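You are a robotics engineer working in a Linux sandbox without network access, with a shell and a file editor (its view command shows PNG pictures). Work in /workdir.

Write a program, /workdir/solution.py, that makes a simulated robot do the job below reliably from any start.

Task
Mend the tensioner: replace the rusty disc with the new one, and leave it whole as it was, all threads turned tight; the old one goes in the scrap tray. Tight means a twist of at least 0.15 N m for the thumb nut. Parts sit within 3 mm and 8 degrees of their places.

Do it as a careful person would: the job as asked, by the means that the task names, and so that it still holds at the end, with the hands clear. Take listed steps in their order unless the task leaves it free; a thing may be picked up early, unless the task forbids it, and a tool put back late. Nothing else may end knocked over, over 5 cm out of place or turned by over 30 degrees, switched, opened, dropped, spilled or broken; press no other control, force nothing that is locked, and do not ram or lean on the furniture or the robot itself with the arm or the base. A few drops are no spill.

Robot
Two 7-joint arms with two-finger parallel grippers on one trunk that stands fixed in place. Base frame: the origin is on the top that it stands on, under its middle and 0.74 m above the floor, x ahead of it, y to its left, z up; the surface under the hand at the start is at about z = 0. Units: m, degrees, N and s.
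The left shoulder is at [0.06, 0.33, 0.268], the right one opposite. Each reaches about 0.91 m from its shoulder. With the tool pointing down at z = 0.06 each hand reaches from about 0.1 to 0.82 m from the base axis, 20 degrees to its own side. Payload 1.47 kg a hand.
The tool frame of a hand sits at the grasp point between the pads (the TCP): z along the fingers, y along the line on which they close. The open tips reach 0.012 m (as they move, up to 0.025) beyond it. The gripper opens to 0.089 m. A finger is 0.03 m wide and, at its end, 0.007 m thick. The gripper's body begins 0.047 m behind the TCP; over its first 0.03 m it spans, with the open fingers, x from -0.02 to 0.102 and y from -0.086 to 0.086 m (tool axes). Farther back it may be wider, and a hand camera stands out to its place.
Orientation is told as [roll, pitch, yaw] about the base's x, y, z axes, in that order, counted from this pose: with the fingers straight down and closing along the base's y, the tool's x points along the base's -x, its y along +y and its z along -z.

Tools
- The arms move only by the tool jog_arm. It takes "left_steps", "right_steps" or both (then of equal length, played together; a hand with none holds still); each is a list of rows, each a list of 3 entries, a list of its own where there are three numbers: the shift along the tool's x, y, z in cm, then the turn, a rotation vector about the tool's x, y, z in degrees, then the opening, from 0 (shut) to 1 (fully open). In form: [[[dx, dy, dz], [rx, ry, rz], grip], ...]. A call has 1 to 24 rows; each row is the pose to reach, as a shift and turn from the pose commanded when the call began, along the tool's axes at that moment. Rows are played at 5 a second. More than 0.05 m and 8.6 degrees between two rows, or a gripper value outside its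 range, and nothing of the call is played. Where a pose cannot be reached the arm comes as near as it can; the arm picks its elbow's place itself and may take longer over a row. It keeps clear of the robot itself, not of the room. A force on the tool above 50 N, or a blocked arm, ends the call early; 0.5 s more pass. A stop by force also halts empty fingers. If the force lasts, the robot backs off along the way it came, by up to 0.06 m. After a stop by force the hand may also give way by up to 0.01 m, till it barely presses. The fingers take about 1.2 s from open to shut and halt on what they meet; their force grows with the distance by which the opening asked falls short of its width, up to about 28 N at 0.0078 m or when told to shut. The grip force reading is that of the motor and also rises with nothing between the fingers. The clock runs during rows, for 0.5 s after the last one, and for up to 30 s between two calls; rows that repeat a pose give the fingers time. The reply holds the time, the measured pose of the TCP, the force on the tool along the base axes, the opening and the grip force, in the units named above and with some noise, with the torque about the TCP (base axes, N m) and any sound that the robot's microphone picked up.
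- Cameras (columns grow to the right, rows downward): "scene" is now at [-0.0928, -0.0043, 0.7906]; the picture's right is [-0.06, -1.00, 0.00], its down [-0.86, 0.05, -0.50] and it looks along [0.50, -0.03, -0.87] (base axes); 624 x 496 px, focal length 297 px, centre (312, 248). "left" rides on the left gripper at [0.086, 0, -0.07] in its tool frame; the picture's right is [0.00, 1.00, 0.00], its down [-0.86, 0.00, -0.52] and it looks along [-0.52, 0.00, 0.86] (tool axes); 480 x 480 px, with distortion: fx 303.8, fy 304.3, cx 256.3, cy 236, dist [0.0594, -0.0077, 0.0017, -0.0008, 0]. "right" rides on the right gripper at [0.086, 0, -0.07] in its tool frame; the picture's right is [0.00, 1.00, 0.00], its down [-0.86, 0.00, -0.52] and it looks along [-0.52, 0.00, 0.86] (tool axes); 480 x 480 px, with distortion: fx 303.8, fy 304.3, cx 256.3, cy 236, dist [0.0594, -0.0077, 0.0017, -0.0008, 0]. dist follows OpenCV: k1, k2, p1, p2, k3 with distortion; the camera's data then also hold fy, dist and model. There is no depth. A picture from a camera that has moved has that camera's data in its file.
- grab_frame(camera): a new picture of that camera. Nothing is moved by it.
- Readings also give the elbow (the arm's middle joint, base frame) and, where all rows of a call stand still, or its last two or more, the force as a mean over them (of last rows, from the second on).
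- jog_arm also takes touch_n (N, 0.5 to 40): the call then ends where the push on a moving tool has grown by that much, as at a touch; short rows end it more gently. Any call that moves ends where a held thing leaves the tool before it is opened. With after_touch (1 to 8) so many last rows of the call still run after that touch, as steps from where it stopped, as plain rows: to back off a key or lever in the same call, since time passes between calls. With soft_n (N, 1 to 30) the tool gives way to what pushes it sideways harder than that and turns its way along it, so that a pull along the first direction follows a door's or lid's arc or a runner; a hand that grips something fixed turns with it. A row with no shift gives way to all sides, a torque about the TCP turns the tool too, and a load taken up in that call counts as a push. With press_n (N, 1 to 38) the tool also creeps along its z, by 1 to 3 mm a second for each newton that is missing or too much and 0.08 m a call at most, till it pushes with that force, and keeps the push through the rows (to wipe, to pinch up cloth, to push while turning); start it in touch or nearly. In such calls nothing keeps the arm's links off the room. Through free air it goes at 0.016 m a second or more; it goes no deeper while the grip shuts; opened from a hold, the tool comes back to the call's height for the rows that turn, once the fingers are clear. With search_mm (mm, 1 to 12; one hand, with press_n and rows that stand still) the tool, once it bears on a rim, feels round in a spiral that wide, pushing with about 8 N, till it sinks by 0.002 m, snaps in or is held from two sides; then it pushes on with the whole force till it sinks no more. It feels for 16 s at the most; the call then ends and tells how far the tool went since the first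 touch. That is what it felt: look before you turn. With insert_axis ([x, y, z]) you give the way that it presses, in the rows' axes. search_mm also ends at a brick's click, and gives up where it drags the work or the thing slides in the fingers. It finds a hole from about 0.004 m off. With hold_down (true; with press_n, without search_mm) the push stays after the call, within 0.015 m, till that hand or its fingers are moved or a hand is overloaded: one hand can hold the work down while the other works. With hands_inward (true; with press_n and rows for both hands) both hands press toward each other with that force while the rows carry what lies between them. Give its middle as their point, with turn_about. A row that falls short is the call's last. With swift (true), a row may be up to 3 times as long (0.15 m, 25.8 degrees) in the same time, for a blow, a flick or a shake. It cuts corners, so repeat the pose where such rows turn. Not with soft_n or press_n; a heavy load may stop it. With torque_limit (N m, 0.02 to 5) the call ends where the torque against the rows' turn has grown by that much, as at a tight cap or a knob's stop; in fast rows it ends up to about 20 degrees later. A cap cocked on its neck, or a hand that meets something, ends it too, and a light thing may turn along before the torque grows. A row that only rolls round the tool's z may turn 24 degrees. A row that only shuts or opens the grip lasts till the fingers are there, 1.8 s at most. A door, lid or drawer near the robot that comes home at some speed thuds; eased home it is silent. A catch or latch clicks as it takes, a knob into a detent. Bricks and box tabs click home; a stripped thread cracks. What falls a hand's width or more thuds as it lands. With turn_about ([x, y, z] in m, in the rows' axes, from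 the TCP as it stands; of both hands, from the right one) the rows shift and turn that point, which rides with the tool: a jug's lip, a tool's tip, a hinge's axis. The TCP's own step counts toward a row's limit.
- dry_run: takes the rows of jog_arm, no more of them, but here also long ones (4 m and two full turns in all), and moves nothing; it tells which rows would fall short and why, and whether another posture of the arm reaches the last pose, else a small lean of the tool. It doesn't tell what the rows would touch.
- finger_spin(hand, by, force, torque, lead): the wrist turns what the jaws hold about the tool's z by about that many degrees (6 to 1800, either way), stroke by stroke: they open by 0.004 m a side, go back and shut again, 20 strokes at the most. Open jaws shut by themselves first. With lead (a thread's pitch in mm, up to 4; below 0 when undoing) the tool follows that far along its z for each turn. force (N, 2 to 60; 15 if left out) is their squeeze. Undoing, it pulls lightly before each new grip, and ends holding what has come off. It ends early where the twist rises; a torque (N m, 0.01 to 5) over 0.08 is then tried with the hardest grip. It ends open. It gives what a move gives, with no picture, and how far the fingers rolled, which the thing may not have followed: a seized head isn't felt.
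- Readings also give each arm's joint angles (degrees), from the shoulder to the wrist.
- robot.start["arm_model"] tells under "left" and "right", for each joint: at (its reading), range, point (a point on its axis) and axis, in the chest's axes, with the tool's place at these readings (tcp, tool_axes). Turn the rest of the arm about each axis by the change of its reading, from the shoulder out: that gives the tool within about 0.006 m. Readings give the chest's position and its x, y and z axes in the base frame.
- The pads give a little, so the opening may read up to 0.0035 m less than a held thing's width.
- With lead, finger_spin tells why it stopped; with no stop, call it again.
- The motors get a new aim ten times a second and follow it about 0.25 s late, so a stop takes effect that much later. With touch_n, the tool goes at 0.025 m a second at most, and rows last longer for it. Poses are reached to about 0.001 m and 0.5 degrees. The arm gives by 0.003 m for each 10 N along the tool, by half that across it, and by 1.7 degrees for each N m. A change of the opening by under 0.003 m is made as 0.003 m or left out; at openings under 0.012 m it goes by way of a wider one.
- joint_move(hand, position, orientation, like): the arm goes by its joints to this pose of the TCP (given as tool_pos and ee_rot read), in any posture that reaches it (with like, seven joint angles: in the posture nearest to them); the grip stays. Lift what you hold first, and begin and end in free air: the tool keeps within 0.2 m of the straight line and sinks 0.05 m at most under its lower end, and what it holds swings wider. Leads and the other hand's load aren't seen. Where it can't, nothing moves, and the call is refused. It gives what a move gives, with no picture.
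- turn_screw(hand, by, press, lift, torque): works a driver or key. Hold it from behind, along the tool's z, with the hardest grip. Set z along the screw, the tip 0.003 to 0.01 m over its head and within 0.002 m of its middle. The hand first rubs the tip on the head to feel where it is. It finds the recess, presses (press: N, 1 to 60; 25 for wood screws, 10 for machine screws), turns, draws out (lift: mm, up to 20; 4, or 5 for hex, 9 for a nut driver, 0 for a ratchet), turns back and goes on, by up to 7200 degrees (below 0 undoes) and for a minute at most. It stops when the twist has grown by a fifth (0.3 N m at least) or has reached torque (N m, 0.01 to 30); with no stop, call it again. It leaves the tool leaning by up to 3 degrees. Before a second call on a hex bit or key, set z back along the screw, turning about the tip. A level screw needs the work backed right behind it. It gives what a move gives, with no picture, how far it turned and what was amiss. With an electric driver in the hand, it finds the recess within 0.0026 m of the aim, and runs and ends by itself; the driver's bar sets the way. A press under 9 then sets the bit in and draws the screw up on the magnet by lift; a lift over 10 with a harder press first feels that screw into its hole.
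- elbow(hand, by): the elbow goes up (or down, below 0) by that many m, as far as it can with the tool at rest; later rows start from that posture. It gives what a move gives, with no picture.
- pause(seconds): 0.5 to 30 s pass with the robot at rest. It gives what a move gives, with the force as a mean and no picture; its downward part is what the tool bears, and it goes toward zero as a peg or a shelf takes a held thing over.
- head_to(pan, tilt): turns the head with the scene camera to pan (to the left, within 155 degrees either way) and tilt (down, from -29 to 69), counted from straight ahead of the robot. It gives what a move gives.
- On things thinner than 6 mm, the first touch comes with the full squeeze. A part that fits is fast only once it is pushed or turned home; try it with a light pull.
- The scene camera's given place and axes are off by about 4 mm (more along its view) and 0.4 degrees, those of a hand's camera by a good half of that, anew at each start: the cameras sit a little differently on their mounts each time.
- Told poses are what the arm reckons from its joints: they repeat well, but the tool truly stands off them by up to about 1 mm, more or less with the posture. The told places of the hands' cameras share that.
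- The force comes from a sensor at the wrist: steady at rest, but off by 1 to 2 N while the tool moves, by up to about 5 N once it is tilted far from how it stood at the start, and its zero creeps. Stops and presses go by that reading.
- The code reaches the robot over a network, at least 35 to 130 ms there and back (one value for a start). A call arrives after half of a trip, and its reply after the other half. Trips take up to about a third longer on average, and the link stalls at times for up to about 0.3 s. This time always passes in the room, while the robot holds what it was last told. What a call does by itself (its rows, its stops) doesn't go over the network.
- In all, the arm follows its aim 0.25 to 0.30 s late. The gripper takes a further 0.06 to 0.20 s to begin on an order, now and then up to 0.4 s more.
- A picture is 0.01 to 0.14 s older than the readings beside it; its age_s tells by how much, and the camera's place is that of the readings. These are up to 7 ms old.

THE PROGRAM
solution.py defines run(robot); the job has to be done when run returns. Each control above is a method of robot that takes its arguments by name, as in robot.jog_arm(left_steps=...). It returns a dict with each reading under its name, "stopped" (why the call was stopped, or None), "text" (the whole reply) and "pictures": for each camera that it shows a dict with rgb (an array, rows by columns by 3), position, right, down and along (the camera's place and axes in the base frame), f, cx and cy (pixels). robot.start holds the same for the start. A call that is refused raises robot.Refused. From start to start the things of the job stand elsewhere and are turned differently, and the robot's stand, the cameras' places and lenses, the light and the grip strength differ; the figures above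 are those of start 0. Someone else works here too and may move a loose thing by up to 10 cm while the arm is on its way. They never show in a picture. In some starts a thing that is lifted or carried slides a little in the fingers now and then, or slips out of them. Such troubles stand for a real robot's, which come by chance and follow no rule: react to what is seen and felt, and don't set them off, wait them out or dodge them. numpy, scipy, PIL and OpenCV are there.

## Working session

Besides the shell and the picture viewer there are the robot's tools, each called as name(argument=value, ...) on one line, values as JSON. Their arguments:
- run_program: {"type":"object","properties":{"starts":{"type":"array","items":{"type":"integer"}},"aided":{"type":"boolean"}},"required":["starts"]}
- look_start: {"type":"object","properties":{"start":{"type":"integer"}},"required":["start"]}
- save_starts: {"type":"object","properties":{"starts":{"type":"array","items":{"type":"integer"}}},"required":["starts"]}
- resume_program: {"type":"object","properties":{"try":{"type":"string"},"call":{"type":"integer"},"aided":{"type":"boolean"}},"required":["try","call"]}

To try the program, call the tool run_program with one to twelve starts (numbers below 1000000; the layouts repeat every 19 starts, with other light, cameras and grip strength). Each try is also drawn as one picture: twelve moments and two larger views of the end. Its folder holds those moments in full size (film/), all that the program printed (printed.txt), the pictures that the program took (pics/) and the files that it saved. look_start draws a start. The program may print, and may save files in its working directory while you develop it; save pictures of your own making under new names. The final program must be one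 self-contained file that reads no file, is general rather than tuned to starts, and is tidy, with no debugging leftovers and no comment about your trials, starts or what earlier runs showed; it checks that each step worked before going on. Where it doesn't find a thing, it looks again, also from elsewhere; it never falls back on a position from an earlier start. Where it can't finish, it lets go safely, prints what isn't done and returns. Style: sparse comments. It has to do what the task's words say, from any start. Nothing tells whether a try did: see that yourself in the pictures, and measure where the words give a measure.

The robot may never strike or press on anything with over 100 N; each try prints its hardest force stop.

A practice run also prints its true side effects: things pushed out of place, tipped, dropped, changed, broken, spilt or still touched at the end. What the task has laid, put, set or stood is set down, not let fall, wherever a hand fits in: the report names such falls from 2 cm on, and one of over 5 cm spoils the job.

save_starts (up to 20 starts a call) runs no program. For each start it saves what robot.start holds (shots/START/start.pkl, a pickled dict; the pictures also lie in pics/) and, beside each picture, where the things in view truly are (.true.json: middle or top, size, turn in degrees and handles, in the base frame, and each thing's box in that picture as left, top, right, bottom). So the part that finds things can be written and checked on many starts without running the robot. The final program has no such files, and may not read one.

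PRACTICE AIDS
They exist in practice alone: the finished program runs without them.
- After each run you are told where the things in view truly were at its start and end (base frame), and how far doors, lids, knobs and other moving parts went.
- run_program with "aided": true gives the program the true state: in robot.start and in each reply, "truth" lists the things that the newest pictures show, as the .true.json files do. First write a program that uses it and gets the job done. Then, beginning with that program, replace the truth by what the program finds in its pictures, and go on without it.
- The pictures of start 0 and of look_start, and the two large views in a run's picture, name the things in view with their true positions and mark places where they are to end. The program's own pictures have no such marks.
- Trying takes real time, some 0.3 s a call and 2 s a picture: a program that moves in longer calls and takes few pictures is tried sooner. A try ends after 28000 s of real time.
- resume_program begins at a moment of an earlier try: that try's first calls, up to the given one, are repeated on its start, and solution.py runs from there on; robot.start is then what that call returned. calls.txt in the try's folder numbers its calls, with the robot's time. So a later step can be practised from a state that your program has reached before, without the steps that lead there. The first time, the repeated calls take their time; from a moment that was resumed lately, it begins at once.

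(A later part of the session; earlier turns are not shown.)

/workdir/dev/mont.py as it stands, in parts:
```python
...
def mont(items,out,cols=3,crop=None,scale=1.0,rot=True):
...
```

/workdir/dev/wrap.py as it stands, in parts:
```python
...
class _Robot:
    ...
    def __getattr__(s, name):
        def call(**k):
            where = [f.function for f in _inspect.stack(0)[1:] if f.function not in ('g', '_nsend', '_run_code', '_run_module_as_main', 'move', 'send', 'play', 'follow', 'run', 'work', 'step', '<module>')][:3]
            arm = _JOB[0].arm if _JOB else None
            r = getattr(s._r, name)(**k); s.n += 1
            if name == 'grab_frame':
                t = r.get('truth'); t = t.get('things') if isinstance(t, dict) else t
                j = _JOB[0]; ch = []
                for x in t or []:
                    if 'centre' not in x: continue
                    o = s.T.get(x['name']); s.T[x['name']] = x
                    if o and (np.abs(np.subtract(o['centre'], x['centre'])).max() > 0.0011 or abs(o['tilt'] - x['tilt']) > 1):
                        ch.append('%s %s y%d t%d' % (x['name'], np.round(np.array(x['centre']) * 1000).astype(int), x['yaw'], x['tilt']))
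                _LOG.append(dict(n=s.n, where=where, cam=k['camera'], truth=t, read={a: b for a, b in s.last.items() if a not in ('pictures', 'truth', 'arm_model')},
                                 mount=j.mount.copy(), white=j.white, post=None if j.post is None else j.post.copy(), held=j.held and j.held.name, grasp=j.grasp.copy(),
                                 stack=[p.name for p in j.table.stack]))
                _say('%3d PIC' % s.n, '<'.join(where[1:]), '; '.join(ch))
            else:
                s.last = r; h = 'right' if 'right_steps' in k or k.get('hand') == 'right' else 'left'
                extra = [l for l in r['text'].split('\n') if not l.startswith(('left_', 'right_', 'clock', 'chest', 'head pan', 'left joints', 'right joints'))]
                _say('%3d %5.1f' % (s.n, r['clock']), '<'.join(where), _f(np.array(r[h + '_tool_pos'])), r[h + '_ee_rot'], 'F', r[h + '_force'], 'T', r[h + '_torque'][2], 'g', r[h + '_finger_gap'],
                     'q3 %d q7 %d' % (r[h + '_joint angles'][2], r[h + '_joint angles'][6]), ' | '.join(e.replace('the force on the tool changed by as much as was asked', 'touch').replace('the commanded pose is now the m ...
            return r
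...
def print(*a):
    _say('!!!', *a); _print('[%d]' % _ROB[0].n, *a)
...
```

```bash
cd /workdir && short(){ sed -E 's/ q3 -?[0-9]+ q7 -?[0-9]+//; s/  +/ /g' | cut -c1-210; }; echo 15; grep -E "^(10[0-9]|11[0-9]) " -A1 runs/010_start15/trace.txt | grep -v '^--' | head -34 | short; echo 25; grep -E "^(17[0-7]) " -A1 runs/010_start25/trace.txt | grep -v '^--'| short;  echo 17; grep -B6 -A4 -iE "above 50|50 N|overload" runs/010_start17/trace.txt | short
```

```text
15
100 PIC over_post<take_off 
 = find_post () ([314.7 126. ], 0.9637)
101 166.7 feel<close_on<take_off [315. 126. 74.3] [0.1, 0.0, 20.1] F [-0.7, -0.5, 0.1] T 0.0 g 0.0465 e[ 0.3 0. -0.2]
102 167.9 fingers<grip<close_on [314.6 126. 75.1] [0.1, 0.0, 20.0] F [-0.2, -0.6, 2.3] T -0.01 g 0.0312 e[-0.1 0. 0.6]
103 169.1 feel<take_off [315. 126.4 80.6] [0.2, 0.1, 20.0] F [-0.5, -0.6, -0.1] T -0.01 g 0.0312 e[0.3 0.4 0.1]
104 171.6 take_off [315.2 125.6 129.8] [0.2, 0.1, 20.0] F [-0.4, -0.4, -15.2] T -0.01 g 0.0053 
!!! T: Dropped it slipped from the fingers
105 173.6 fingers<regroup [314.6 126.2 129.5] [0.0, -0.1, 20.0] F [-0.4, -0.6, 0.1] T -0.01 g 0.0168 e[-0. 0.3 0.4]
106 174.6 regroup [314.7 125.8 135.5] [0.0, -0.1, 20.0] F [-0.4, -0.5, -0.2] T 0.01 g 0.0168 e[ 0.1 -0.1 0.5]
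107 176.0 fingers<take_off [314.7 125.8 135.4] [0.0, -0.1, 20.0] F [-0.4, -0.4, -0.1] T 0.0 g 0.046 e[ 0.1 -0.1 0.4]
108 PIC over_post<take_off tensioner block [315 124 48] y-115 t0; rusty disc [315 124 53] y-114 t0
 = find_post () ([316.1 124.4], 0.9604)
109 177.2 travel<over_post<take_off [316.5 124.4 135.2] [0.0, -0.1, 20.0] F [-0.2, -0.3, -0.2] T 0.01 g 0.046 e[0.4 0. 0.2]
110 PIC over_post<take_off 
 = find_post () ([316.2 124.5], 0.986)
111 180.6 feel<close_on<take_off [316.3 124.7 74.6] [0.0, -0.1, 20.0] F [-0.4, -0.4, 0.1] T -0.01 g 0.046 e[0.1 0.2 0.1]
112 182.0 fingers<grip<close_on [316.2 124.6 74.7] [0.0, -0.1, 20.0] F [-0.5, -0.2, 0.1] T -0.01 g 0.0307 e[0. 0.1 0.2]
113 183.2 feel<take_off [316.3 124.5 81.2] [0.0, -0.1, 20.0] F [-0.4, -0.4, -0.1] T -0.01 g 0.0307 e[0.1 0. 0.7]
114 184.9 take_off [316.5 124.2 129.5] [0.0, -0.1, 20.0] F [-0.5, -0.3, -0.2] T 0.0 g 0.0307 e[ 0.2 -0.3 0.8]
115 188.3 travel<scrap [300.2 -32.7 135.3] [0.0, -0.1, 20.0] F [-0.5, -0.4, -0.1] T 0.0 g 0.0307 e[ 0.2 -0.7 0.3]
116 PIC scrap rusty disc [299 -33 113] y-114 t0
117 190.7 travel<scrap [300.2 -31.3 63.7] [-0.3, 0.1, 0.0] F [-0.5, -0.1, -0.2] T 0.0 g 0.0307 e[0.2 0.7 0. ]
118 192.0 set_down<scrap [300.7 -32.1 40.7] [-0.3, 0.1, 0.0] F [-0.5, -0.4, -0.2] T 0.0 g 0.0307 e[ 0.6 -0.1 0. ]
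119 194.2 feel<set_down<scrap [300.7 -32. 28.9] [-0.3, 0.1, 0.0] F [-0.4, -0.2, 0.5] T 0.0 g 0.0307 stopped in row 8: touch; =line
120 195.4 fingers<set_down<scrap [300.5 -31.9 28.9] [0.0, 0.1, 0.0] F [-0.5, -0.3, 0.1] T 0.0 g 0.044 e[0.4 0.1 0. ]
25
170 270.1 feel<close_on<pick_up [219.3 93.8 27.4] [0.1, -0.1, 19.9] F [-0.6, -0.4, 0.5] T 0.02 g 0.0384 e[-0.5 -0.1 0.3]
171 271.6 fingers<grip<close_on [219.4 93.9 27.4] [0.1, -0.1, 20.0] F [-0.4, -0.2, 0.7] T 0.02 g 0.0224 e[-0.4 0. 0.3]
172 PIC pick_up 
 = locate (thumb nut) ([219.7 93.8 0. ], 0.9078)
173 273.3 pick_up [219.6 94. 47.5] [0.1, -0.1, 20.0] F [-0.6, -0.4, -0.2] T 0.01 g 0.0224 e[-0.2 0.1 0.4]
174 275.4 travel<put_on [259.7 80. 120.9] [0.1, -0.1, 20.0] F [-0.5, -0.1, 0.6] T 0.01 g 0.0 stopped in row 8: the held thing left the tool; =meas
!!! T: Dropped it slipped from the fingers
175 276.7 fingers<regroup [259.7 80.1 120.7] [0.2, -0.1, 20.0] F [-0.8, -0.2, 0.2] T 0.01 g 0.012 e[ 0. 0.1 -0.2]
176 277.7 regroup [259.9 80.1 135.5] [0.1, -0.1, 20.0] F [-0.7, -0.4, 0.4] T 0.02 g 0.012 e[0.2 0.1 0.5]
177 279.4 travel<over_post<regroup [304.1 65. 134.5] [0.2, -0.1, 20.0] F [-0.8, -0.4, 0.7] T 0.02 g 0.012 e[ 0.1 0.4 -0.5]
178 PIC over_post<regroup thumb nut [259 90 11] y-100 t90
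17
 89 144.6 feel<take_off [352.9 60.5 87.4] [0.0, 0.1, 20.1] F [-0.3, -0.2, -0.2] T 0.0 g 0.0248 e[ 0.1 -0.3 0.2]
 90 146.1 take_off [352.6 60.4 130.8] [0.0, 0.1, 20.1] F [0.2, 0.2, -0.4] T 0.0 g 0.0248 e[-0.1 -0.4 0.4]
 = free_spot (spring cup) [208. 34. 0.]
 91 149.5 travel<park [207.5 33.9 76.4] [0.0, 0.1, 20.1] F [-0.2, -0.1, 0.0] T 0.0 g 0.0248 e[-0.4 -0.1 0. ]
 92 PIC park spring cup [207 34 55] y-47 t0; tension spring [207 34 63] y-47 t0
 93 151.0 set_down<park [208.1 33.4 38.1] [0.0, 0.1, 20.1] F [-0.2, 0.0, -0.3] T 0.0 g 0.0248 e[ 0.2 -0.6 -0.3]
 94 153.3 feel<set_down<park [207.9 33.4 26.5] [0.0, 0.1, 20.1] F [-0.2, 0.0, 0.5] T 0.0 g 0.0248 stops so far: 1, the hardest at 50 N | stopped in row 9: the force on the tool passed its limit at 50 N (the rea
 95 154.5 fingers<set_down<park [208. 33.6 26.4] [0.0, 0.1, 20.1] F [-0.2, 0.0, 0.4] T 0.0 g 0.0368 stops so far: 1, the hardest at 50 N e[ 0.1 0.2 -0.1]
 96 155.7 set_down<park [207.6 33.4 59.6] [-0.1, 0.1, 20.1] F [-0.2, 0.2, 0.3] T 0.0 g 0.0368 stops so far: 1, the hardest at 50 N e[-0.3 0. -0.4]
 97 PIC set_down<park spring cup [207 33 5] y-47 t0; tension spring [207 33 13] y-47 t0
 = locate (spring cup) ([207.3 33.6 0. ], 0.8782)
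 98 156.8 fingers<take_off [207.6 33.5 59.5] [0.0, 0.1, 20.1] F [-0.3, 0.1, 0.3] T 0.0 g 0.0456 stops so far: 1, the hardest at 50 N e[-0.3 0.1 -0.5]
 99 159.4 travel<over_post<take_off [353.4 61.4 134.7] [0.0, 0.1, 20.1] F [-0.4, 0.1, 0.2] T 0.0 g 0.0456 stops so far: 1, the hardest at 50 N e[ 0.6 0.6 -0.3]
100 PIC over_post<take_off 
 = find_post () ([352.8 60.9], 0.9824)
 = height_on_post (rusty disc) 0.0492
101 162.8 feel<close_on<take_off [352.7 61.2 74.3] [0.0, 0.1, 20.1] F [0.1, -0.1, 0.2] T 0.0 g 0.0456 stops so far: 1, the hardest at 50 N e[-0.1 0.4 -0.2]
102 164.2 fingers<grip<close_on [352.6 61.2 74.4] [0.0, 0.1, 20.1] F [0.1, 0.2, 0.5] T 0.0 g 0.0317 stops so far: 1, the hardest at 50 N e[-0.2 0.4 -0.1]
103 165.4 feel<take_off [352.8 61.1 80.8] [-0.1, 0.1, 20.1] F [0.0, 0.2, -0.1] T -0.01 g 0.0317 stops so far: 1, the hardest at 50 N e[-0. 0.3 0.3]
104 167.0 take_off [352.5 60.9 128.7] [0.0, 0.1, 20.1] F [-0.6, 0.1, -0.2] T 0.0 g 0.0317 stops so far: 1, the hardest at 50 N e[-0.2 0.1 0.3]
105 170.6 travel<scrap [248. -82. 135.3] [0.0, 0.1, 20.1] F [-0.3, 0.1, -0.4] T -0.01 g 0.0317 stops so far: 1, the hardest at 50 N e[-0. -0. 0.3]
106 PIC scrap rusty disc [247 -82 114] y-47 t0
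107 172.2 travel<scrap [247.4 -81.6 63.3] [0.0, 0.1, 20.1] F [-0.1, 0.0, 0.2] T 0.0 g 0.0317 stops so far: 1, the hardest at 50 N e[-0.6 0.4 -0.1]
108 173.5 set_down<scrap [247.5 -82.3 40.7] [0.0, 0.1, 20.1] F [0.0, -0.1, 0.3] T 0.0 g 0.0317 stops so far: 1, the hardest at 50 N e[-0.4 -0.3 0.3]
109 175.6 feel<set_down<scrap [248.2 -82.1 28.8] [0.0, 0.1, 20.1] F [0.0, -0.4, 0.6] T -0.01 g 0.0317 stops so far: 1, the hardest at 50 N | stopped in row 8: touch; =line
110 177.3 fingers<set_down<scrap [248.2 -82.1 28.7] [0.0, 0.1, 20.1] F [-0.2, -0.3, 0.3] T -0.01 g 0.0435 stops so far: 1, the hardest at 50 N e[ 0.3 -0.1 -0.1]
111 178.5 set_down<scrap [248.2 -81.9 64.4] [0.0, 0.1, 20.1] F [-0.4, 0.0, -0.2] T -0.01 g 0.0435 stops so far: 1, the hardest at 50 N e[0.3 0.1 0.4]
112 PIC set_down<scrap rusty disc [247 -82 7] y-48 t0
 = locate (rusty disc) ([247.6 -82.2 4. ], 0.9106)
113 180.0 fingers<pick_up [248.3 -81.9 64.3] [0.0, 0.1, 20.1] F [-0.2, 0.1, -0.2] T -0.01 g 0.0464 stops so far: 1, the hardest at 50 N e[0.4 0.1 0.3]
114 182.6 travel<pick_up [ 381.8 -112.2 57.8] [0.0, 0.1, 20.1] F [-0.1, 0.0, 0.2] T 0.0 g 0.0464 stops so far: 1, the hardest at 50 N e[-0.2 -0.2 -0.2]
115 PIC pick_up 
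 = locate (new disc) ([ 382.6 -111.9 16. ], 0.8968)
116 183.8 pick_up [ 382.8 -112. 58. ] [0.0, 0.1, 20.1] F [0.0, 0.0, 0.3] T 0.0 g 0.0464 stops so far: 1, the hardest at 50 N e[ 0.2 -0.1 0. ]
117 185.4 feel<close_on<pick_up [ 383. -112.3 37.2] [0.0, 0.1, 20.1] F [-0.1, -0.6, 0.5] T 0.0 g 0.0464 stops so far: 1, the hardest at 50 N e[ 0.4 -0.4 0.7]
118 186.8 fingers<grip<close_on [ 383. -112.3 37.3] [0.0, 0.1, 20.1] F [0.1, -0.6, 0.6] T 0.0 g 0.0317 stops so far: 1, the hardest at 50 N e[ 0.4 -0.4 0.8]
119 PIC pick_up 
 = locate (new disc) ([ 382.6 -112. 16. ], 0.8462)
 = in_hand () ([ 0.3 0.4 21.3], 0.8462)
120 188.3 pick_up [ 382.7 -111.7 56.4] [0.0, 0.1, 20.1] F [0.0, 0.1, -0.2] T 0.0 g 0.0317 stops so far: 1, the hardest at 50 N e[ 0.1 0.2 -0.1]
121 192.1 travel<put_on [352.8 60.7 135.4] [0.0, 0.1, 20.1] F [-0.2, 0.0, 0.0] T 0.0 g 0.0317 stops so far: 1, the hardest at 50 N e[-0. -0.1 0.4]
122 PIC over_post<put_on new disc [352 60 117] y-65 t0
 = find_post () ([352.8 60.8], 0.9932)
 = locate (new disc) ([352.4 60.7 114.1], 0.8596)
 = in_hand () ([ 0.3 0.2 21.3], 0.8596)
123 193.5 aim<put_on [352.9 60.7 120.6] [0.0, 0.1, 20.1] F [0.0, 0.1, 0.3] T 0.0 g 0.0317 stops so far: 1, the hardest at 50 N e[-0.3 -0.1 0.3]
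124 197.7 put_on [353.4 60.8 71.3] [0.0, 0.0, 20.1] F [0.0, 0.1, 0.0] T -0.01 g 0.0317 stops so far: 1, the hardest at 50 N | stopped in row 17: touch; =line
 = foot_height () 0.05
 = foot_height () 0.05
125 198.9 fingers<put_on [353.4 60.8 71.2] [0.0, 0.0, 20.1] F [-0.1, 0.0, 0.3] T 0.0 g 0.0435 stops so far: 1, the hardest at 50 N e[ 0.2 0. -0.1]
126 200.3 put_on [353.2 60.7 135.9] [-0.1, 0.0, 20.1] F [0.1, 0.1, 0.1] T 0.0 g 0.0435 stops so far: 1, the hardest at 50 N e[ 0. -0.1 0.9]
127 201.3 travel<over_post<put_on [353.2 60.7 135.7] [0.0, 0.1, 20.1] F [0.2, 0.0, 0.2] T 0.0 g 0.0435 stops so far: 1, the hardest at 50 N e[ 0.4 -0.1 0.7]
128 PIC over_post<put_on new disc [353 60 53] y-65 t0
 = find_post () ([352.8 60.7], 0.9899)
 = height_on_post (new disc) 0.0484
129 202.3 fingers<pick_up [353.2 60.7 135.6] [0.0, 0.1, 20.1] F [0.2, 0.0, 0.1] T 0.0 g 0.0384 stops so far: 1, the hardest at 50 N e[ 0.4 -0.1 0.6]
130 204.9 travel<pick_up [207.4 33.7 58.6] [0.0, 0.1, 20.1] F [-0.1, -0.1, 0.1] T 0.0 g 0.0384 stops so far: 1, the hardest at 50 N e[0.1 0.1 0.6]
131 PIC pick_up 
 = locate (spring cup) ([207.4 33.7 0. ], 0.9248)
132 206.0 pick_up [207.8 33.9 58.3] [0.0, 0.1, 20.1] F [-0.1, -0.1, 0.4] T 0.0 g 0.0384 stops so far: 1, the hardest at 50 N e[0.4 0.2 0.3]
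133 208.1 feel<close_on<pick_up [207. 34.1 26.2] [0.0, 0.1, 20.1] F [-0.3, 0.0, 0.9] T 0.0 g 0.0384 stops so far: 1, the hardest at 50 N e[-0.4 0.4 0. ]
134 209.3 fingers<grip<close_on [207. 34. 26.3] [0.0, 0.1, 20.1] F [-0.3, -0.2, 1.0] T 0.0 g 0.0248 stops so far: 1, the hardest at 50 N e[-0.4 0.3 0.1]
135 PIC pick_up 
 = locate (spring cup) ([207.2 34.2 -0. ], 0.7256)
 = in_hand () ([-0.3 0.1 26.3], 0.7256)
136 210.8 pick_up [207.9 32.9 46.3] [0.0, 0.0, 20.1] F [-0.1, 0.3, -0.1] T 0.0 g 0.0248 stops so far: 1, the hardest at 50 N e[ 0.5 -0.8 0.1]
137 214.6 travel<put_on [353.2 60.8 134.7] [0.0, 0.1, 20.1] F [0.3, 0.0, -0.5] T 0.01 g 0.0248 stops so far: 1, the hardest at 50 N e[ 0.4 0. -0.3]
138 PIC over_post<put_on spring cup [353 61 113] y-47 t0; tension spring [353 61 122] y-47 t0
 = find_post () ([352.8 60.9], 0.9869)
 = locate (spring cup) ([353.2 61.1 108.4], 0.7807)
 = in_hand () ([-0.1 0.3 26.3], 0.7807)
139 215.8 aim<put_on [352.8 60.9 125.2] [0.0, 0.1, 20.1] F [-0.2, 0.0, -0.2] T 0.0 g 0.0248 stops so far: 1, the hardest at 50 N e[ 0. 0.4 -0.1]
140 217.5 put_on [352.8 60.6 121. ] [0.0, 0.1, 20.1] F [-0.3, 0.0, 0.1] T 0.0 g 0.0248 stops so far: 1, the hardest at 50 N | stopped in row 6: touch; =line
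 = foot_height () 0.0947
141 227.8 press<put_on [351.6 60. 81.4] [0.1, -0.3, 20.5] F [0.2, 0.4, 1.0] T 0.0 g 0.0248 went: [-0.0014, -0.0002, 0.0] | stops so far: 1, the hardest at 50 N | stopped in row 4: sank; =meas
 = foot_height () 0.0551
142 229.0 fingers<put_on [351.6 60.1 81.3] [0.1, -0.3, 20.5] F [0.0, 0.5, 0.2] T 0.01 g 0.0368 stops so far: 1, the hardest at 50 N e[ 0. 0.1 -0.1]
143 230.2 put_on [351.6 60.1 134.4] [0.1, -0.3, 20.5] F [-0.3, 0.1, 0.0] T 0.0 g 0.0368 stops so far: 1, the hardest at 50 N e[ 0. 0.1 -0.6]
144 231.2 travel<over_post<put_on [352.6 61.2 134.4] [0.1, -0.3, 20.0] F [0.0, 0.1, 0.1] T 0.0 g 0.0368 stops so far: 1, the hardest at 50 N e[-0.2 0.4 -0.6]
145 PIC over_post<put_on spring cup [352 60 60] y-47 t0; tension spring [352 60 68] y-47 t0
 = find_post () ([352.7 60.9], 0.9894)
 = height_on_post (spring cup) 0.053
 = spring_in_cup () True
146 232.5 fingers<pick_up [352.7 60.1 134.5] [0.1, -0.3, 20.0] F [0.1, 0.1, -0.2] T 0.0 g 0.0488 stops so far: 1, the hardest at 50 N e[-0.1 -0.7 -0.5]
147 235.0 travel<pick_up [244.7 96.9 57.8] [0.2, 0.0, 19.9] F [0.0, 0.1, 0.1] T 0.0 g 0.0488 stops so far: 1, the hardest at 50 N e[-0.5 -0.4 -0.2]
148 PIC pick_up 
 = locate (number ring) ([245.6 96.3 0. ], 0.8645)
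149 236.1 pick_up [244.9 96.7 58. ] [0.1, 0.0, 19.9] F [0.0, 0.1, 0.0] T 0.0 g 0.0488 stops so far: 1, the hardest at 50 N e[-0.7 0.4 0. ]
150 238.1 feel<close_on<pick_up [245.6 96.3 25.2] [0.1, 0.0, 19.9] F [-0.4, 0.3, 0.1] T 0.01 g 0.0488 stops so far: 1, the hardest at 50 N e[-0. -0. -0.3]
151 239.5 fingers<grip<close_on [245.5 96.4 25.2] [0.1, 0.0, 19.9] F [-0.5, 0.2, 0.3] T 0.0 g 0.0352 stops so far: 1, the hardest at 50 N e[-0.1 0.1 -0.3]
152 PIC pick_up 
 = locate (number ring) ([245.3 96.4 0. ], 0.8517)
 = in_hand () ([ 0.2 0. 25.2], 0.8517)
153 241.1 pick_up [245.3 96.2 45.1] [0.1, 0.0, 19.9] F [-0.1, 0.4, 0.1] T 0.01 g 0.0352 stops so far: 1, the hardest at 50 N e[-0.3 -0.1 -0.4]
154 244.5 travel<put_on [353.1 61. 135.2] [0.1, 0.0, 19.9] F [0.1, -0.1, -0.1] T 0.0 g 0.0347 stops so far: 1, the hardest at 50 N e[0.4 0.2 0.2]
155 PIC over_post<put_on number ring [353 61 114] y-50 t0
 = find_post () ([352.9 61. ], 0.9896)
 = locate (number ring) ([353. 61.7 110. ], 0.9207)
 = in_hand () ([-0.2 0.7 25.2], 0.9207)
156 245.8 aim<put_on [352.8 59.7 123.9] [0.1, 0.0, 19.9] F [-0.1, 0.2, 0.0] T 0.0 g 0.0347 stops so far: 1, the hardest at 50 N e[-0.1 -0.5 -0.3]
157 246.8 aim<put_on [352.6 60.9 124.1] [0.1, 0.0, 19.9] F [-0.1, 0.0, 0.4] T 0.0 g 0.0347 stops so far: 1, the hardest at 50 N e[-0.3 0.7 -0.1]
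158 247.9 aim<put_on [352.9 59.8 124.9] [0.1, 0.0, 19.9] F [-0.1, 0.0, -0.1] T 0.0 g 0.0347 stops so far: 1, the hardest at 50 N e[ 0. -0.4 0.7]
159 249.5 put_on [352.9 59.8 120. ] [0.1, 0.0, 19.9] F [-0.4, 0.2, 0.7] T 0.0 g 0.0347 stops so far: 1, the hardest at 50 N | stopped in row 5: touch; =line
 = foot_height () 0.0948
160 253.1 press<put_on [351.9 60.7 103.4] [0.1, 0.0, 19.9] F [-0.1, 0.0, 1.5] T 0.01 g 0.0347 went: [-0.0009, 0.001, -0.017] | stops so far: 1, the hardest at 50 N | stopped in row 4: sank; =meas
 = foot_height () 0.0782
161 254.2 fingers<put_on [351.8 60.8 103.3] [0.2, 0.0, 19.9] F [-0.1, 0.0, 0.4] T 0.0 g 0.0467 stops so far: 1, the hardest at 50 N e[-0.1 0.1 -0.1]
162 255.4 put_on [352.1 60.4 134.9] [-0.1, -0.1, 19.9] F [-0.1, 0.2, 0.0] T 0.01 g 0.0467 stops so far: 1, the hardest at 50 N e[ 0.2 -0.3 -0.1]
163 256.4 travel<over_post<put_on [353.1 60.6 134.8] [-0.1, -0.1, 19.9] F [0.1, 0.1, 0.2] T 0.0 g 0.0467 stops so far: 1, the hardest at 50 N e[ 0.3 -0.3 -0.2]
164 PIC over_post<put_on number ring [352 61 83] y-50 t0
 = find_post () ([352.8 60.7], 0.9692)
 = height_on_post (number ring) 0.078
165 258.1 fingers<pick_up [353.1 60.5 134.8] [-0.1, -0.1, 19.9] F [0.0, 0.2, 0.2] T 0.0 g 0.0381 stops so far: 1, the hardest at 50 N e[ 0.3 -0.4 -0.2]
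166 260.5 travel<pick_up [263.7 19.3 57.9] [0.0, -0.1, 19.9] F [0.0, -0.2, 0.4] T 0.0 g 0.0381 stops so far: 1, the hardest at 50 N e[-0.3 -0.7 -0.1]
167 PIC pick_up 
 = locate (thumb nut) ([263.9 20. 0. ], 0.7973)
168 261.7 pick_up [263.9 19.4 58. ] [-0.1, -0.1, 19.9] F [-0.1, -0.1, 0.4] T 0.0 g 0.0381 stops so far: 1, the hardest at 50 N e[ 0. -0.6 0. ]
169 263.7 feel<close_on<pick_up [263.8 20. 27. ] [0.0, -0.1, 19.9] F [-0.1, 0.2, 0.0] T 0.0 g 0.0381 stops so far: 1, the hardest at 50 N e[-0.1 0. -0.1]
170 265.1 fingers<grip<close_on [263.7 20.1 27. ] [0.0, -0.1, 19.9] F [0.0, 0.3, 0.0] T 0.0 g 0.0224 stops so far: 1, the hardest at 50 N e[-0.2 0.1 -0.1]
171 PIC pick_up 
 = locate (thumb nut) ([263.9 20.3 0. ], 0.8619)
 = in_hand () ([-0.2 0.1 27. ], 0.8619)
172 266.6 pick_up [263.4 19.8 46.9] [0.0, -0.1, 19.9] F [0.2, 0.2, -0.1] T 0.01 g 0.0224 stops so far: 1, the hardest at 50 N e[-0.5 -0.2 -0.2]
173 269.9 travel<put_on [352.5 60.8 134.8] [0.0, -0.1, 19.9] F [-0.1, 0.4, -0.2] T 0.01 g 0.0224 stops so far: 1, the hardest at 50 N e[-0.3 -0. -0.2]
174 PIC over_post<put_on thumb nut [352 61 114] y-47 t0
 = find_post () ([352.7 61. ], 0.9868)
 = locate (thumb nut) ([352.7 61.4 107.8], 0.7974)
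 = in_hand () ([-0.3 0.5 27. ], 0.7974)
175 272.8 roll<turn_to<put_on [352.7 60.5 134.5] [0.1, 0.1, -92.8] F [0.0, -0.5, -0.4] T 0.0 g 0.0224 stops so far: 1, the hardest at 50 N e[-0.1 -0.3 -0.5]
176 273.8 aim<put_on [352. 61.4 125.9] [0.1, 0.1, -92.4] F [0.1, -0.1, -0.4] T 0.0 g 0.0224 stops so far: 1, the hardest at 50 N e[-0.3 0.2 -0.1]
177 275.5 put_on [351.9 61. 122.3] [0.2, 0.1, -92.4] F [0.0, 0.1, 0.6] T 0.0 g 0.0224 stops so far: 1, the hardest at 50 N | stopped in row 5: touch; =line
 = foot_height () 0.0953
178 282.3 press<put_on [352.1 60.4 119.9] [0.3, 0.3, -92.3] F [0.2, 0.3, -0.3] T 0.01 g 0.0224 went: [-0.0007, -0.0004, 0.0001] | stops so far: 1, the hardest at 50 N | stopped in row 4: sank; =meas
 = foot_height () 0.0929
179 287.0 screw_on<put_on [352.6 60.2 119.5] [0.1, 0.2, 129.2] F [-0.1, 0.2, 0.5] T 0.0 g 0.0224 stops so far: 1, the hardest at 50 N e[-0.7 -0.5 0.2]
180 291.6 screw_on<put_on [351.9 60.5 119.1] [-0.1, 0.4, -2.3] F [0.1, 0.9, 0.6] T 0.0 g 0.0224 stops so far: 1, the hardest at 50 N e[-0.7 0.1 0.4]
181 292.9 feel<screw_on<put_on [351.9 60.5 119.1] [-0.1, 0.4, -2.3] F [0.0, 0.8, 0.1] T -0.01 g 0.0224 stops so far: 1, the hardest at 50 N | stopped in row 3: touch; =line
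182 293.9 fingers<screw_on<put_on [352. 60.5 119.1] [-0.1, 0.4, -2.3] F [0.2, 0.6, 0.5] T 0.0 g 0.0317 stops so far: 1, the hardest at 50 N e[-0.6 0.1 0. ]
183 296.9 roll<turn_to<screw_on [351.5 60.1 119.2] [0.0, -0.1, -92.1] F [-0.3, 0.2, -0.1] T 0.0 g 0.0317 stops so far: 1, the hardest at 50 N e[-1.1 -0.3 0.1]
184 297.9 aim<screw_on<put_on [352.3 61.2 119.3] [0.0, -0.1, -92.3] F [-0.1, 0.0, -0.1] T 0.01 g 0.0317 stops so far: 1, the hardest at 50 N e[-0.5 0.3 0.6]
185 298.9 aim<screw_on<put_on [352.6 60.2 118.3] [0.0, -0.1, -92.4] F [-0.3, 0.2, 0.5] T -0.01 g 0.0317 stops so far: 1, the hardest at 50 N e[-0.2 -0.7 -0.4]
186 299.9 aim<screw_on<put_on [352.4 61.3 118.1] [0.0, -0.1, -92.3] F [-0.3, 0.0, 0.3] T 0.0 g 0.0317 stops so far: 1, the hardest at 50 N e[-0.4 0.4 -0.6]
187 301.2 fingers<grip<screw_on [352.4 61.5 118. ] [-0.2, -0.1, -92.4] F [-2.9, 0.4, 1.2] T -0.01 g 0.0224 stops so far: 1, the hardest at 50 N e[-0.4 0.6 -0.7]
188 309.0 roll<screw_on<put_on [351.3 60.5 117.1] [-0.2, 0.1, -2.6] F [-3.6, -0.6, 0.0] T 0.02 g 0.0224 stops so far: 1, the hardest at 50 N e[-1.5 -0.4 -0.9]
189 310.2 fingers<screw_on<put_on [353.2 61.1 118.2] [-0.2, 0.1, -2.1] F [-0.1, -0.1, 0.0] T -0.01 g 0.0317 stops so far: 1, the hardest at 50 N e[0.4 0.2 0.2]
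190 313.2 roll<turn_to<screw_on [352.8 61.1 117.7] [0.2, 0.1, -92.1] F [-0.3, -0.1, 0.1] T 0.0 g 0.0317 stops so far: 1, the hardest at 50 N e[ 0. 0.2 -0.3]
191 314.2 aim<screw_on<put_on [352.9 61.1 117.8] [0.2, 0.1, -92.4] F [-0.3, -0.1, 0.0] T 0.0 g 0.0317 stops so far: 1, the hardest at 50 N e[ 0.1 0.2 -0.2]
192 315.6 fingers<grip<screw_on [352.5 61.1 117.7] [0.1, 0.1, -92.4] F [-2.7, 0.1, 0.5] T 0.0 g 0.0224 stops so far: 1, the hardest at 50 N e[-0.3 0.2 -0.3]
193 322.9 roll<screw_on<put_on [351.7 60.6 117. ] [-0.3, 0.1, -2.6] F [-2.3, -0.4, 0.9] T 0.02 g 0.0224 stops so far: 1, the hardest at 50 N e[-1.1 -0.3 -0.2]
194 324.1 fingers<screw_on<put_on [352.9 60.9 116.7] [-0.3, 0.1, -2.1] F [-0.1, 0.3, -0.2] T -0.01 g 0.0317 stops so far: 1, the hardest at 50 N e[ 0.1 0. -0.5]
195 327.1 roll<turn_to<screw_on [352.8 61. 117.5] [0.2, -0.1, -92.2] F [0.1, 0.1, 0.2] T -0.01 g 0.0317 stops so far: 1, the hardest at 50 N e[0. 0.1 0.3]
196 328.1 aim<screw_on<put_on [352.7 61. 117.4] [0.1, -0.1, -92.5] F [-0.1, 0.1, 0.2] T 0.0 g 0.0317 stops so far: 1, the hardest at 50 N e[-0.1 0.1 0.2]
197 329.4 fingers<grip<screw_on [352.3 61. 117.3] [0.1, 0.0, -92.5] F [-1.9, 0.2, 0.4] T -0.01 g 0.0224 stops so far: 1, the hardest at 50 N e[-0.5 0.1 0.1]
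198 335.0 roll<screw_on<put_on [351.6 60.7 116.4] [-0.3, 0.1, -2.5] F [-2.3, -0.4, 1.2] T 0.0 g 0.0224 stops so far: 1, the hardest at 50 N e[-1.2 -0.2 -0.1]
199 336.2 fingers<screw_on<put_on [352.7 61.4 116.2] [-0.3, 0.1, -2.0] F [0.0, -0.3, 0.6] T 0.0 g 0.0317 stops so far: 1, the hardest at 50 N e[-0.1 0.5 -0.3]
200 339.2 roll<turn_to<screw_on [352.8 61.6 115.7] [0.1, 0.0, -91.9] F [0.2, -0.1, 0.1] T 0.0 g 0.0317 stops so far: 1, the hardest at 50 N e[ 0. 0.7 -0.8]
201 340.2 aim<screw_on<put_on [352.8 61.5 115.7] [0.1, 0.1, -92.2] F [0.3, -0.1, 0.2] T 0.0 g 0.0317 stops so far: 1, the hardest at 50 N e[ 0. 0.6 -0.8]
202 341.2 aim<screw_on<put_on [352.9 60.1 116.8] [0.1, 0.1, -92.2] F [0.3, -0.1, 0.1] T 0.0 g 0.0317 stops so far: 1, the hardest at 50 N e[ 0.1 -0.8 0.3]
203 342.3 aim<screw_on<put_on [352.6 61.3 116.6] [0.1, 0.1, -92.2] F [0.0, -0.1, 0.0] T 0.0 g 0.0317 stops so far: 1, the hardest at 50 N e[-0.2 0.4 0.1]
204 343.5 fingers<grip<screw_on [352.2 61.2 116.5] [0.0, 0.1, -92.2] F [-1.6, -0.3, 0.2] T 0.0 g 0.0224 stops so far: 1, the hardest at 50 N e[-0.6 0.3 0. ]
205 349.9 roll<screw_on<put_on [351.4 60.5 115.9] [-0.2, 0.1, -2.6] F [-1.2, -3.1, 0.2] T 0.02 g 0.0224 stops so far: 1, the hardest at 50 N e[-1.4 -0.4 0.2]
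206 351.1 fingers<screw_on<put_on [352.4 61.9 115.8] [-0.2, 0.1, -2.2] F [-0.3, 0.2, -0.1] T 0.0 g 0.0317 stops so far: 1, the hardest at 50 N e[-0.4 1. 0.1]
207 354.1 roll<turn_to<screw_on [352.7 61.4 115.9] [0.2, 0.1, -92.1] F [0.0, 0.3, 0.1] T 0.0 g 0.0317 stops so far: 1, the hardest at 50 N e[-0.1 0.5 0.2]
208 355.2 aim<screw_on<put_on [352.7 61.4 115.9] [0.2, 0.1, -92.4] F [0.0, 0.3, 0.2] T 0.0 g 0.0317 stops so far: 1, the hardest at 50 N e[-0.1 0.5 0.2]
209 356.2 aim<screw_on<put_on [352.7 61.4 115.9] [0.2, 0.1, -92.4] F [0.0, 0.3, 0.1] T 0.0 g 0.0317 stops so far: 1, the hardest at 50 N e[-0.1 0.5 0.2]
210 357.2 aim<screw_on<put_on [352.8 60.1 115.8] [0.2, 0.1, -92.4] F [-0.3, 0.1, 0.0] T 0.0 g 0.0317 stops so far: 1, the hardest at 50 N e[ 0. -0.8 0.1]
211 358.4 fingers<grip<screw_on [352.3 60.1 115.6] [0.1, 0.1, -92.4] F [-2.2, -0.1, 0.6] T -0.02 g 0.0224 stops so far: 1, the hardest at 50 N e[-0.5 -0.8 -0.1]
212 364.8 roll<screw_on<put_on [352.4 60.5 114.9] [-0.1, 0.1, -2.4] F [-0.7, 0.3, 0.3] T 0.01 g 0.0224 stops so far: 1, the hardest at 50 N e[-0.4 -0.4 -0.1]
213 365.9 fingers<screw_on<put_on [352.4 60.6 114.8] [-0.1, 0.1, -2.4] F [-0.3, 0.3, 0.1] T -0.01 g 0.0317 stops so far: 1, the hardest at 50 N e[-0.4 -0.3 -0.2]
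214 368.9 roll<turn_to<screw_on [353. 60.1 114.5] [0.0, -0.1, -92.1] F [0.0, 0.0, 0.2] T -0.01 g 0.0317 stops so far: 1, the hardest at 50 N e[ 0.2 -0.8 -0.5]
215 369.9 aim<screw_on<put_on [353. 60. 114.4] [0.0, -0.1, -92.3] F [0.0, 0.1, 0.2] T -0.01 g 0.0317 stops so far: 1, the hardest at 50 N e[ 0.2 -0.9 -0.7]
216 370.9 aim<screw_on<put_on [352.8 61.4 115.5] [0.0, -0.1, -92.3] F [0.0, -0.2, 0.1] T 0.0 g 0.0317 stops so far: 1, the hardest at 50 N e[0. 0.5 0.4]
217 371.9 aim<screw_on<put_on [352.8 61.2 115.5] [0.0, -0.1, -92.3] F [-0.2, -0.1, 0.1] T 0.0 g 0.0317 stops so far: 1, the hardest at 50 N e[0. 0.3 0.4]
218 373.3 fingers<grip<screw_on [352.3 61.2 115.5] [-0.1, -0.1, -92.4] F [-2.0, 0.1, 0.1] T -0.02 g 0.0224 stops so far: 1, the hardest at 50 N e[-0.5 0.3 0.4]
219 380.3 roll<screw_on<put_on [351.4 60.7 114.7] [-0.2, -0.1, -2.6] F [-3.0, -0.4, 1.4] T 0.01 g 0.0224 stops so far: 1, the hardest at 50 N e[-1.4 -0.2 0.3]
220 381.5 fingers<screw_on<put_on [352.7 60.8 114.6] [-0.3, -0.1, -2.1] F [0.1, 0.4, 0.1] T 0.0 g 0.0317 stops so far: 1, the hardest at 50 N e[-0.1 -0.1 0.2]
221 384.5 roll<turn_to<screw_on [352.5 60.9 114.2] [0.1, 0.0, -91.9] F [-0.4, 0.0, 0.0] T 0.0 g 0.032 stops so far: 1, the hardest at 50 N e[-0.3 0. -0.2]
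222 385.5 aim<screw_on<put_on [352.4 60.7 115.2] [0.1, 0.0, -92.1] F [0.0, -0.2, 0.2] T 0.0 g 0.0317 stops so far: 1, the hardest at 50 N e[-0.4 -0.2 0.1]
223 386.5 aim<screw_on<put_on [353.4 61.2 115. ] [0.1, 0.0, -92.1] F [0.3, -0.1, 0.3] T -0.01 g 0.0317 stops so far: 1, the hardest at 50 N e[ 0.6 0.3 -0.1]
224 387.5 aim<screw_on<put_on [352.2 61.1 115.1] [0.1, 0.0, -92.1] F [-0.2, -0.3, 0.0] T 0.0 g 0.0317 stops so far: 1, the hardest at 50 N e[-0.6 0.2 -0. ]
225 388.8 fingers<grip<screw_on [352.2 61.1 115.1] [0.1, 0.0, -92.1] F [-0.3, -0.4, 0.0] T -0.01 g 0.0224 stops so far: 1, the hardest at 50 N e[-0.6 0.2 -0. ]
226 394.4 roll<screw_on<put_on [352.1 60.4 114.6] [0.1, 0.0, -2.1] F [-0.2, 0.5, 0.0] T -0.01 g 0.0224 stops so far: 1, the hardest at 50 N e[-0.7 -0.5 0.2]
227 395.6 fingers<screw_on<put_on [352.1 60.4 114.5] [0.1, 0.0, -2.1] F [-0.4, 0.1, -0.1] T 0.0 g 0.0317 stops so far: 1, the hardest at 50 N e[-0.7 -0.5 0.1]
228 398.6 roll<turn_to<screw_on [352.8 60.8 114.3] [0.1, 0.1, -92.2] F [-0.2, -0.2, 0.0] T -0.01 g 0.032 stops so far: 1, the hardest at 50 N e[ 0. -0.1 -0.1]
229 399.6 aim<screw_on<put_on [352.7 60.7 115.2] [0.0, 0.1, -92.5] F [-0.1, 0.3, 0.0] T 0.0 g 0.032 stops so far: 1, the hardest at 50 N e[-0.1 -0.2 0.1]
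230 401.1 fingers<grip<screw_on [352.2 60.8 115.1] [0.0, 0.1, -92.5] F [-0.6, 0.1, 0.3] T -0.03 g 0.0224 stops so far: 1, the hardest at 50 N e[-0.6 -0.1 -0. ]
231 402.3 roll<screw_on<put_on [352.4 60.8 115.1] [0.0, -0.2, -113.4] F [0.1, -0.1, -0.2] T -0.1 g 0.0224 stops so far: 1, the hardest at 50 N | stopped in row 3: the torque grew by the amount asked; =meas
232 403.1 roll<twist<screw_on [352.4 60.8 115.1] [0.0, -0.2, -116.9] F [-0.6, -0.6, 0.1] T 0.2 g 0.0224 stops so far: 1, the hardest at 50 N e[0. 0. 0.]
233 403.9 roll<twist<screw_on [352.5 60.9 115.1] [0.0, -0.2, -120.6] F [0.2, -0.1, 0.1] T 0.22 g 0.0224 stops so far: 1, the hardest at 50 N e[0.1 0.1 0. ]
234 404.7 roll<twist<screw_on [352.5 61. 115. ] [0.0, -0.2, -124.7] F [0.3, -0.8, 0.3] T 0.33 g 0.0227 stops so far: 1, the hardest at 50 N e[ 0.1 0.2 -0.1]
 = twist () 0.33
235 406.0 fingers<screw_on<put_on [352.5 61. 115. ] [0.0, -0.2, -125.2] F [-0.1, -0.2, 0.3] T -0.01 g 0.04 stops so far: 1, the hardest at 50 N e[ 0.1 0.2 -0.1]
236 407.0 screw_on<put_on [352. 60.9 135.1] [0.0, -0.2, -125.2] F [-0.2, -0.2, 0.2] T 0.0 g 0.04 stops so far: 1, the hardest at 50 N e[-0.4 0.1 0.1]
237 409.4 roll<turn_to<screw_on [352.6 60.5 135.1] [-0.2, 0.1, 19.9] F [-0.3, -0.1, 0.2] T 0.0 g 0.04 stops so far: 1, the hardest at 50 N e[ 0.2 -0.3 0.1]
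238 410.4 travel<over_post<screw_on [352.5 60.6 135.1] [-0.2, 0.1, 20.2] F [-0.3, -0.1, 0.1] T 0.0 g 0.04 stops so far: 1, the hardest at 50 N e[-0.3 -0.3 0.1]
239 PIC over_post<screw_on thumb nut [352 60 93] y169 t0
 = find_post () ([353. 61.1], 0.9862)
 = height_on_post (thumb nut) 0.0866
240 412.9 travel [340.1 20.6 300.2] [0.0, 0.3, 0.2] F [-0.1, 0.0, 0.3] T -0.01 g 0.04 stops so far: 1, the hardest at 50 N e[0.1 0.6 0.2]
mount [-1.36146925 -0.31075493 0.23431363 -0.12601066 -0.57000897 -0.73490042] wall 0.45200000000000046
```

```bash
cd /workdir && grep -E "^ 94 " runs/010_start17/trace.txt | cut -c150-; python3 - <<'P'
import pickle
L=pickle.load(open('/workdir/runs/010_start25/log.pkl','rb'))
e=[e for e in L if e['n']==178][0]
for x in e['truth']:
    if 'nut' in x['name']: print(x)
s=pickle.load(open('/workdir/shots/0/start.pkl','rb'))
print(s['arm_model']['left']['range']); print(s['arm_model']['left']['point']); print(s['arm_model']['left']['at'])
P
sed -i "s/if not l.startswith(('left_', /if not l.startswith(('stops so far', 'left_', /" dev/wrap.py; ls runs/010_start25/pics | tail -12 | tr '\n' ' '; cat dev/mont.py
```

```text
 | stopped in row 9: the force on the tool passed its limit at 50 N (the readings are from after the stop); =meas
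{'name': 'thumb nut', 'centre': [0.259, 0.09, 0.011], 'size': [0.024, 0.024, 0.012], 'yaw': -100.0, 'tilt': 90, 'foot_top_z': [-0.005, 0.027]}
[[-175.0, 175.0], [-116.0, 118.0], [-175.0, 175.0], [-3.0, 181.0], [-175.0, 175.0], [-95.0, 178.0], [-175.0, 175.0]]
[[0.06, 0.33, 0.0], [0.06, 0.33, 0.0], [-0.0169, 0.3891, 0.2765], [0.0297, 0.3715, 0.2932], [0.347, 0.2345, 0.2307], [0.347, 0.2345, 0.2307], [0.4161, 0.2028, 0.1337]]
[37.54, -19.32, -15.99, 131.67, -5.67, 67.04, -155.36]
197_left.json 197_left.png 200_left.json 200_left.png 204_left.json 204_left.png 211_left.json 211_left.png 214_left.json 214_left.png 216_left.json 216_left.png import pickle,sys,numpy as np,cv2
def mont(items,out,cols=3,crop=None,scale=1.0,rot=True):
    ims=[]
    for tag,rgb in items:
        im=np.ascontiguousarray(rgb[:,:,::-1])
        if crop: im=im[crop[1]:crop[3],crop[0]:crop[2]]
        if rot: im=im[::-1,::-1]
        im=cv2.resize(im,None,fx=scale,fy=scale,interpolation=cv2.INTER_CUBIC)
        cv2.putText(im,tag,(4,16),0,0.55,(0,255,255),1,cv2.LINE_AA)
        ims.append(im)
    H=max(i.shape[0] for i in ims);W=max(i.shape[1] for i in ims)
    rows=(len(ims)+cols-1)//cols
    o=np.zeros((rows*H,cols*W,3),np.uint8)
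    for k,i in enumerate(ims): o[(k//cols)*H:(k//cols)*H+i.shape[0],(k%cols)*W:(k%cols)*W+i.shape[1]]=i
    cv2.imwrite(out,o)
```

View /workdir/runs/010_start25/pics/178_left.png

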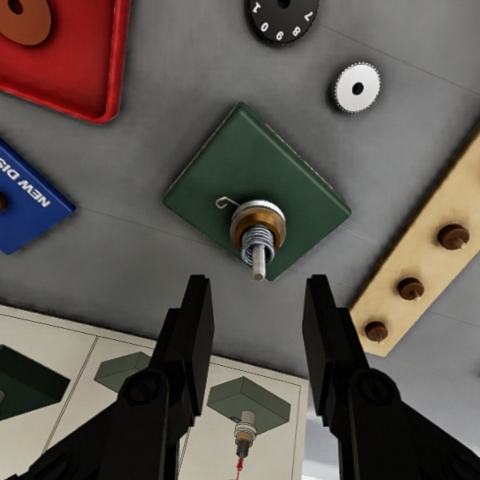

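```bash
cd /workdir && python3 - <<'P'
import sys; sys.path.insert(0,'dev')
from mont import mont
import cv2,glob
fs=sorted(glob.glob('runs/010_start25/pics/*_left.png'))[-4:]
mont([(f[-12:],cv2.imread(f)[:,:,::-1]) for f in fs[:2]+fs[-1:]],'v/a.png',cols=3)
P
```

```text
(no output)
```

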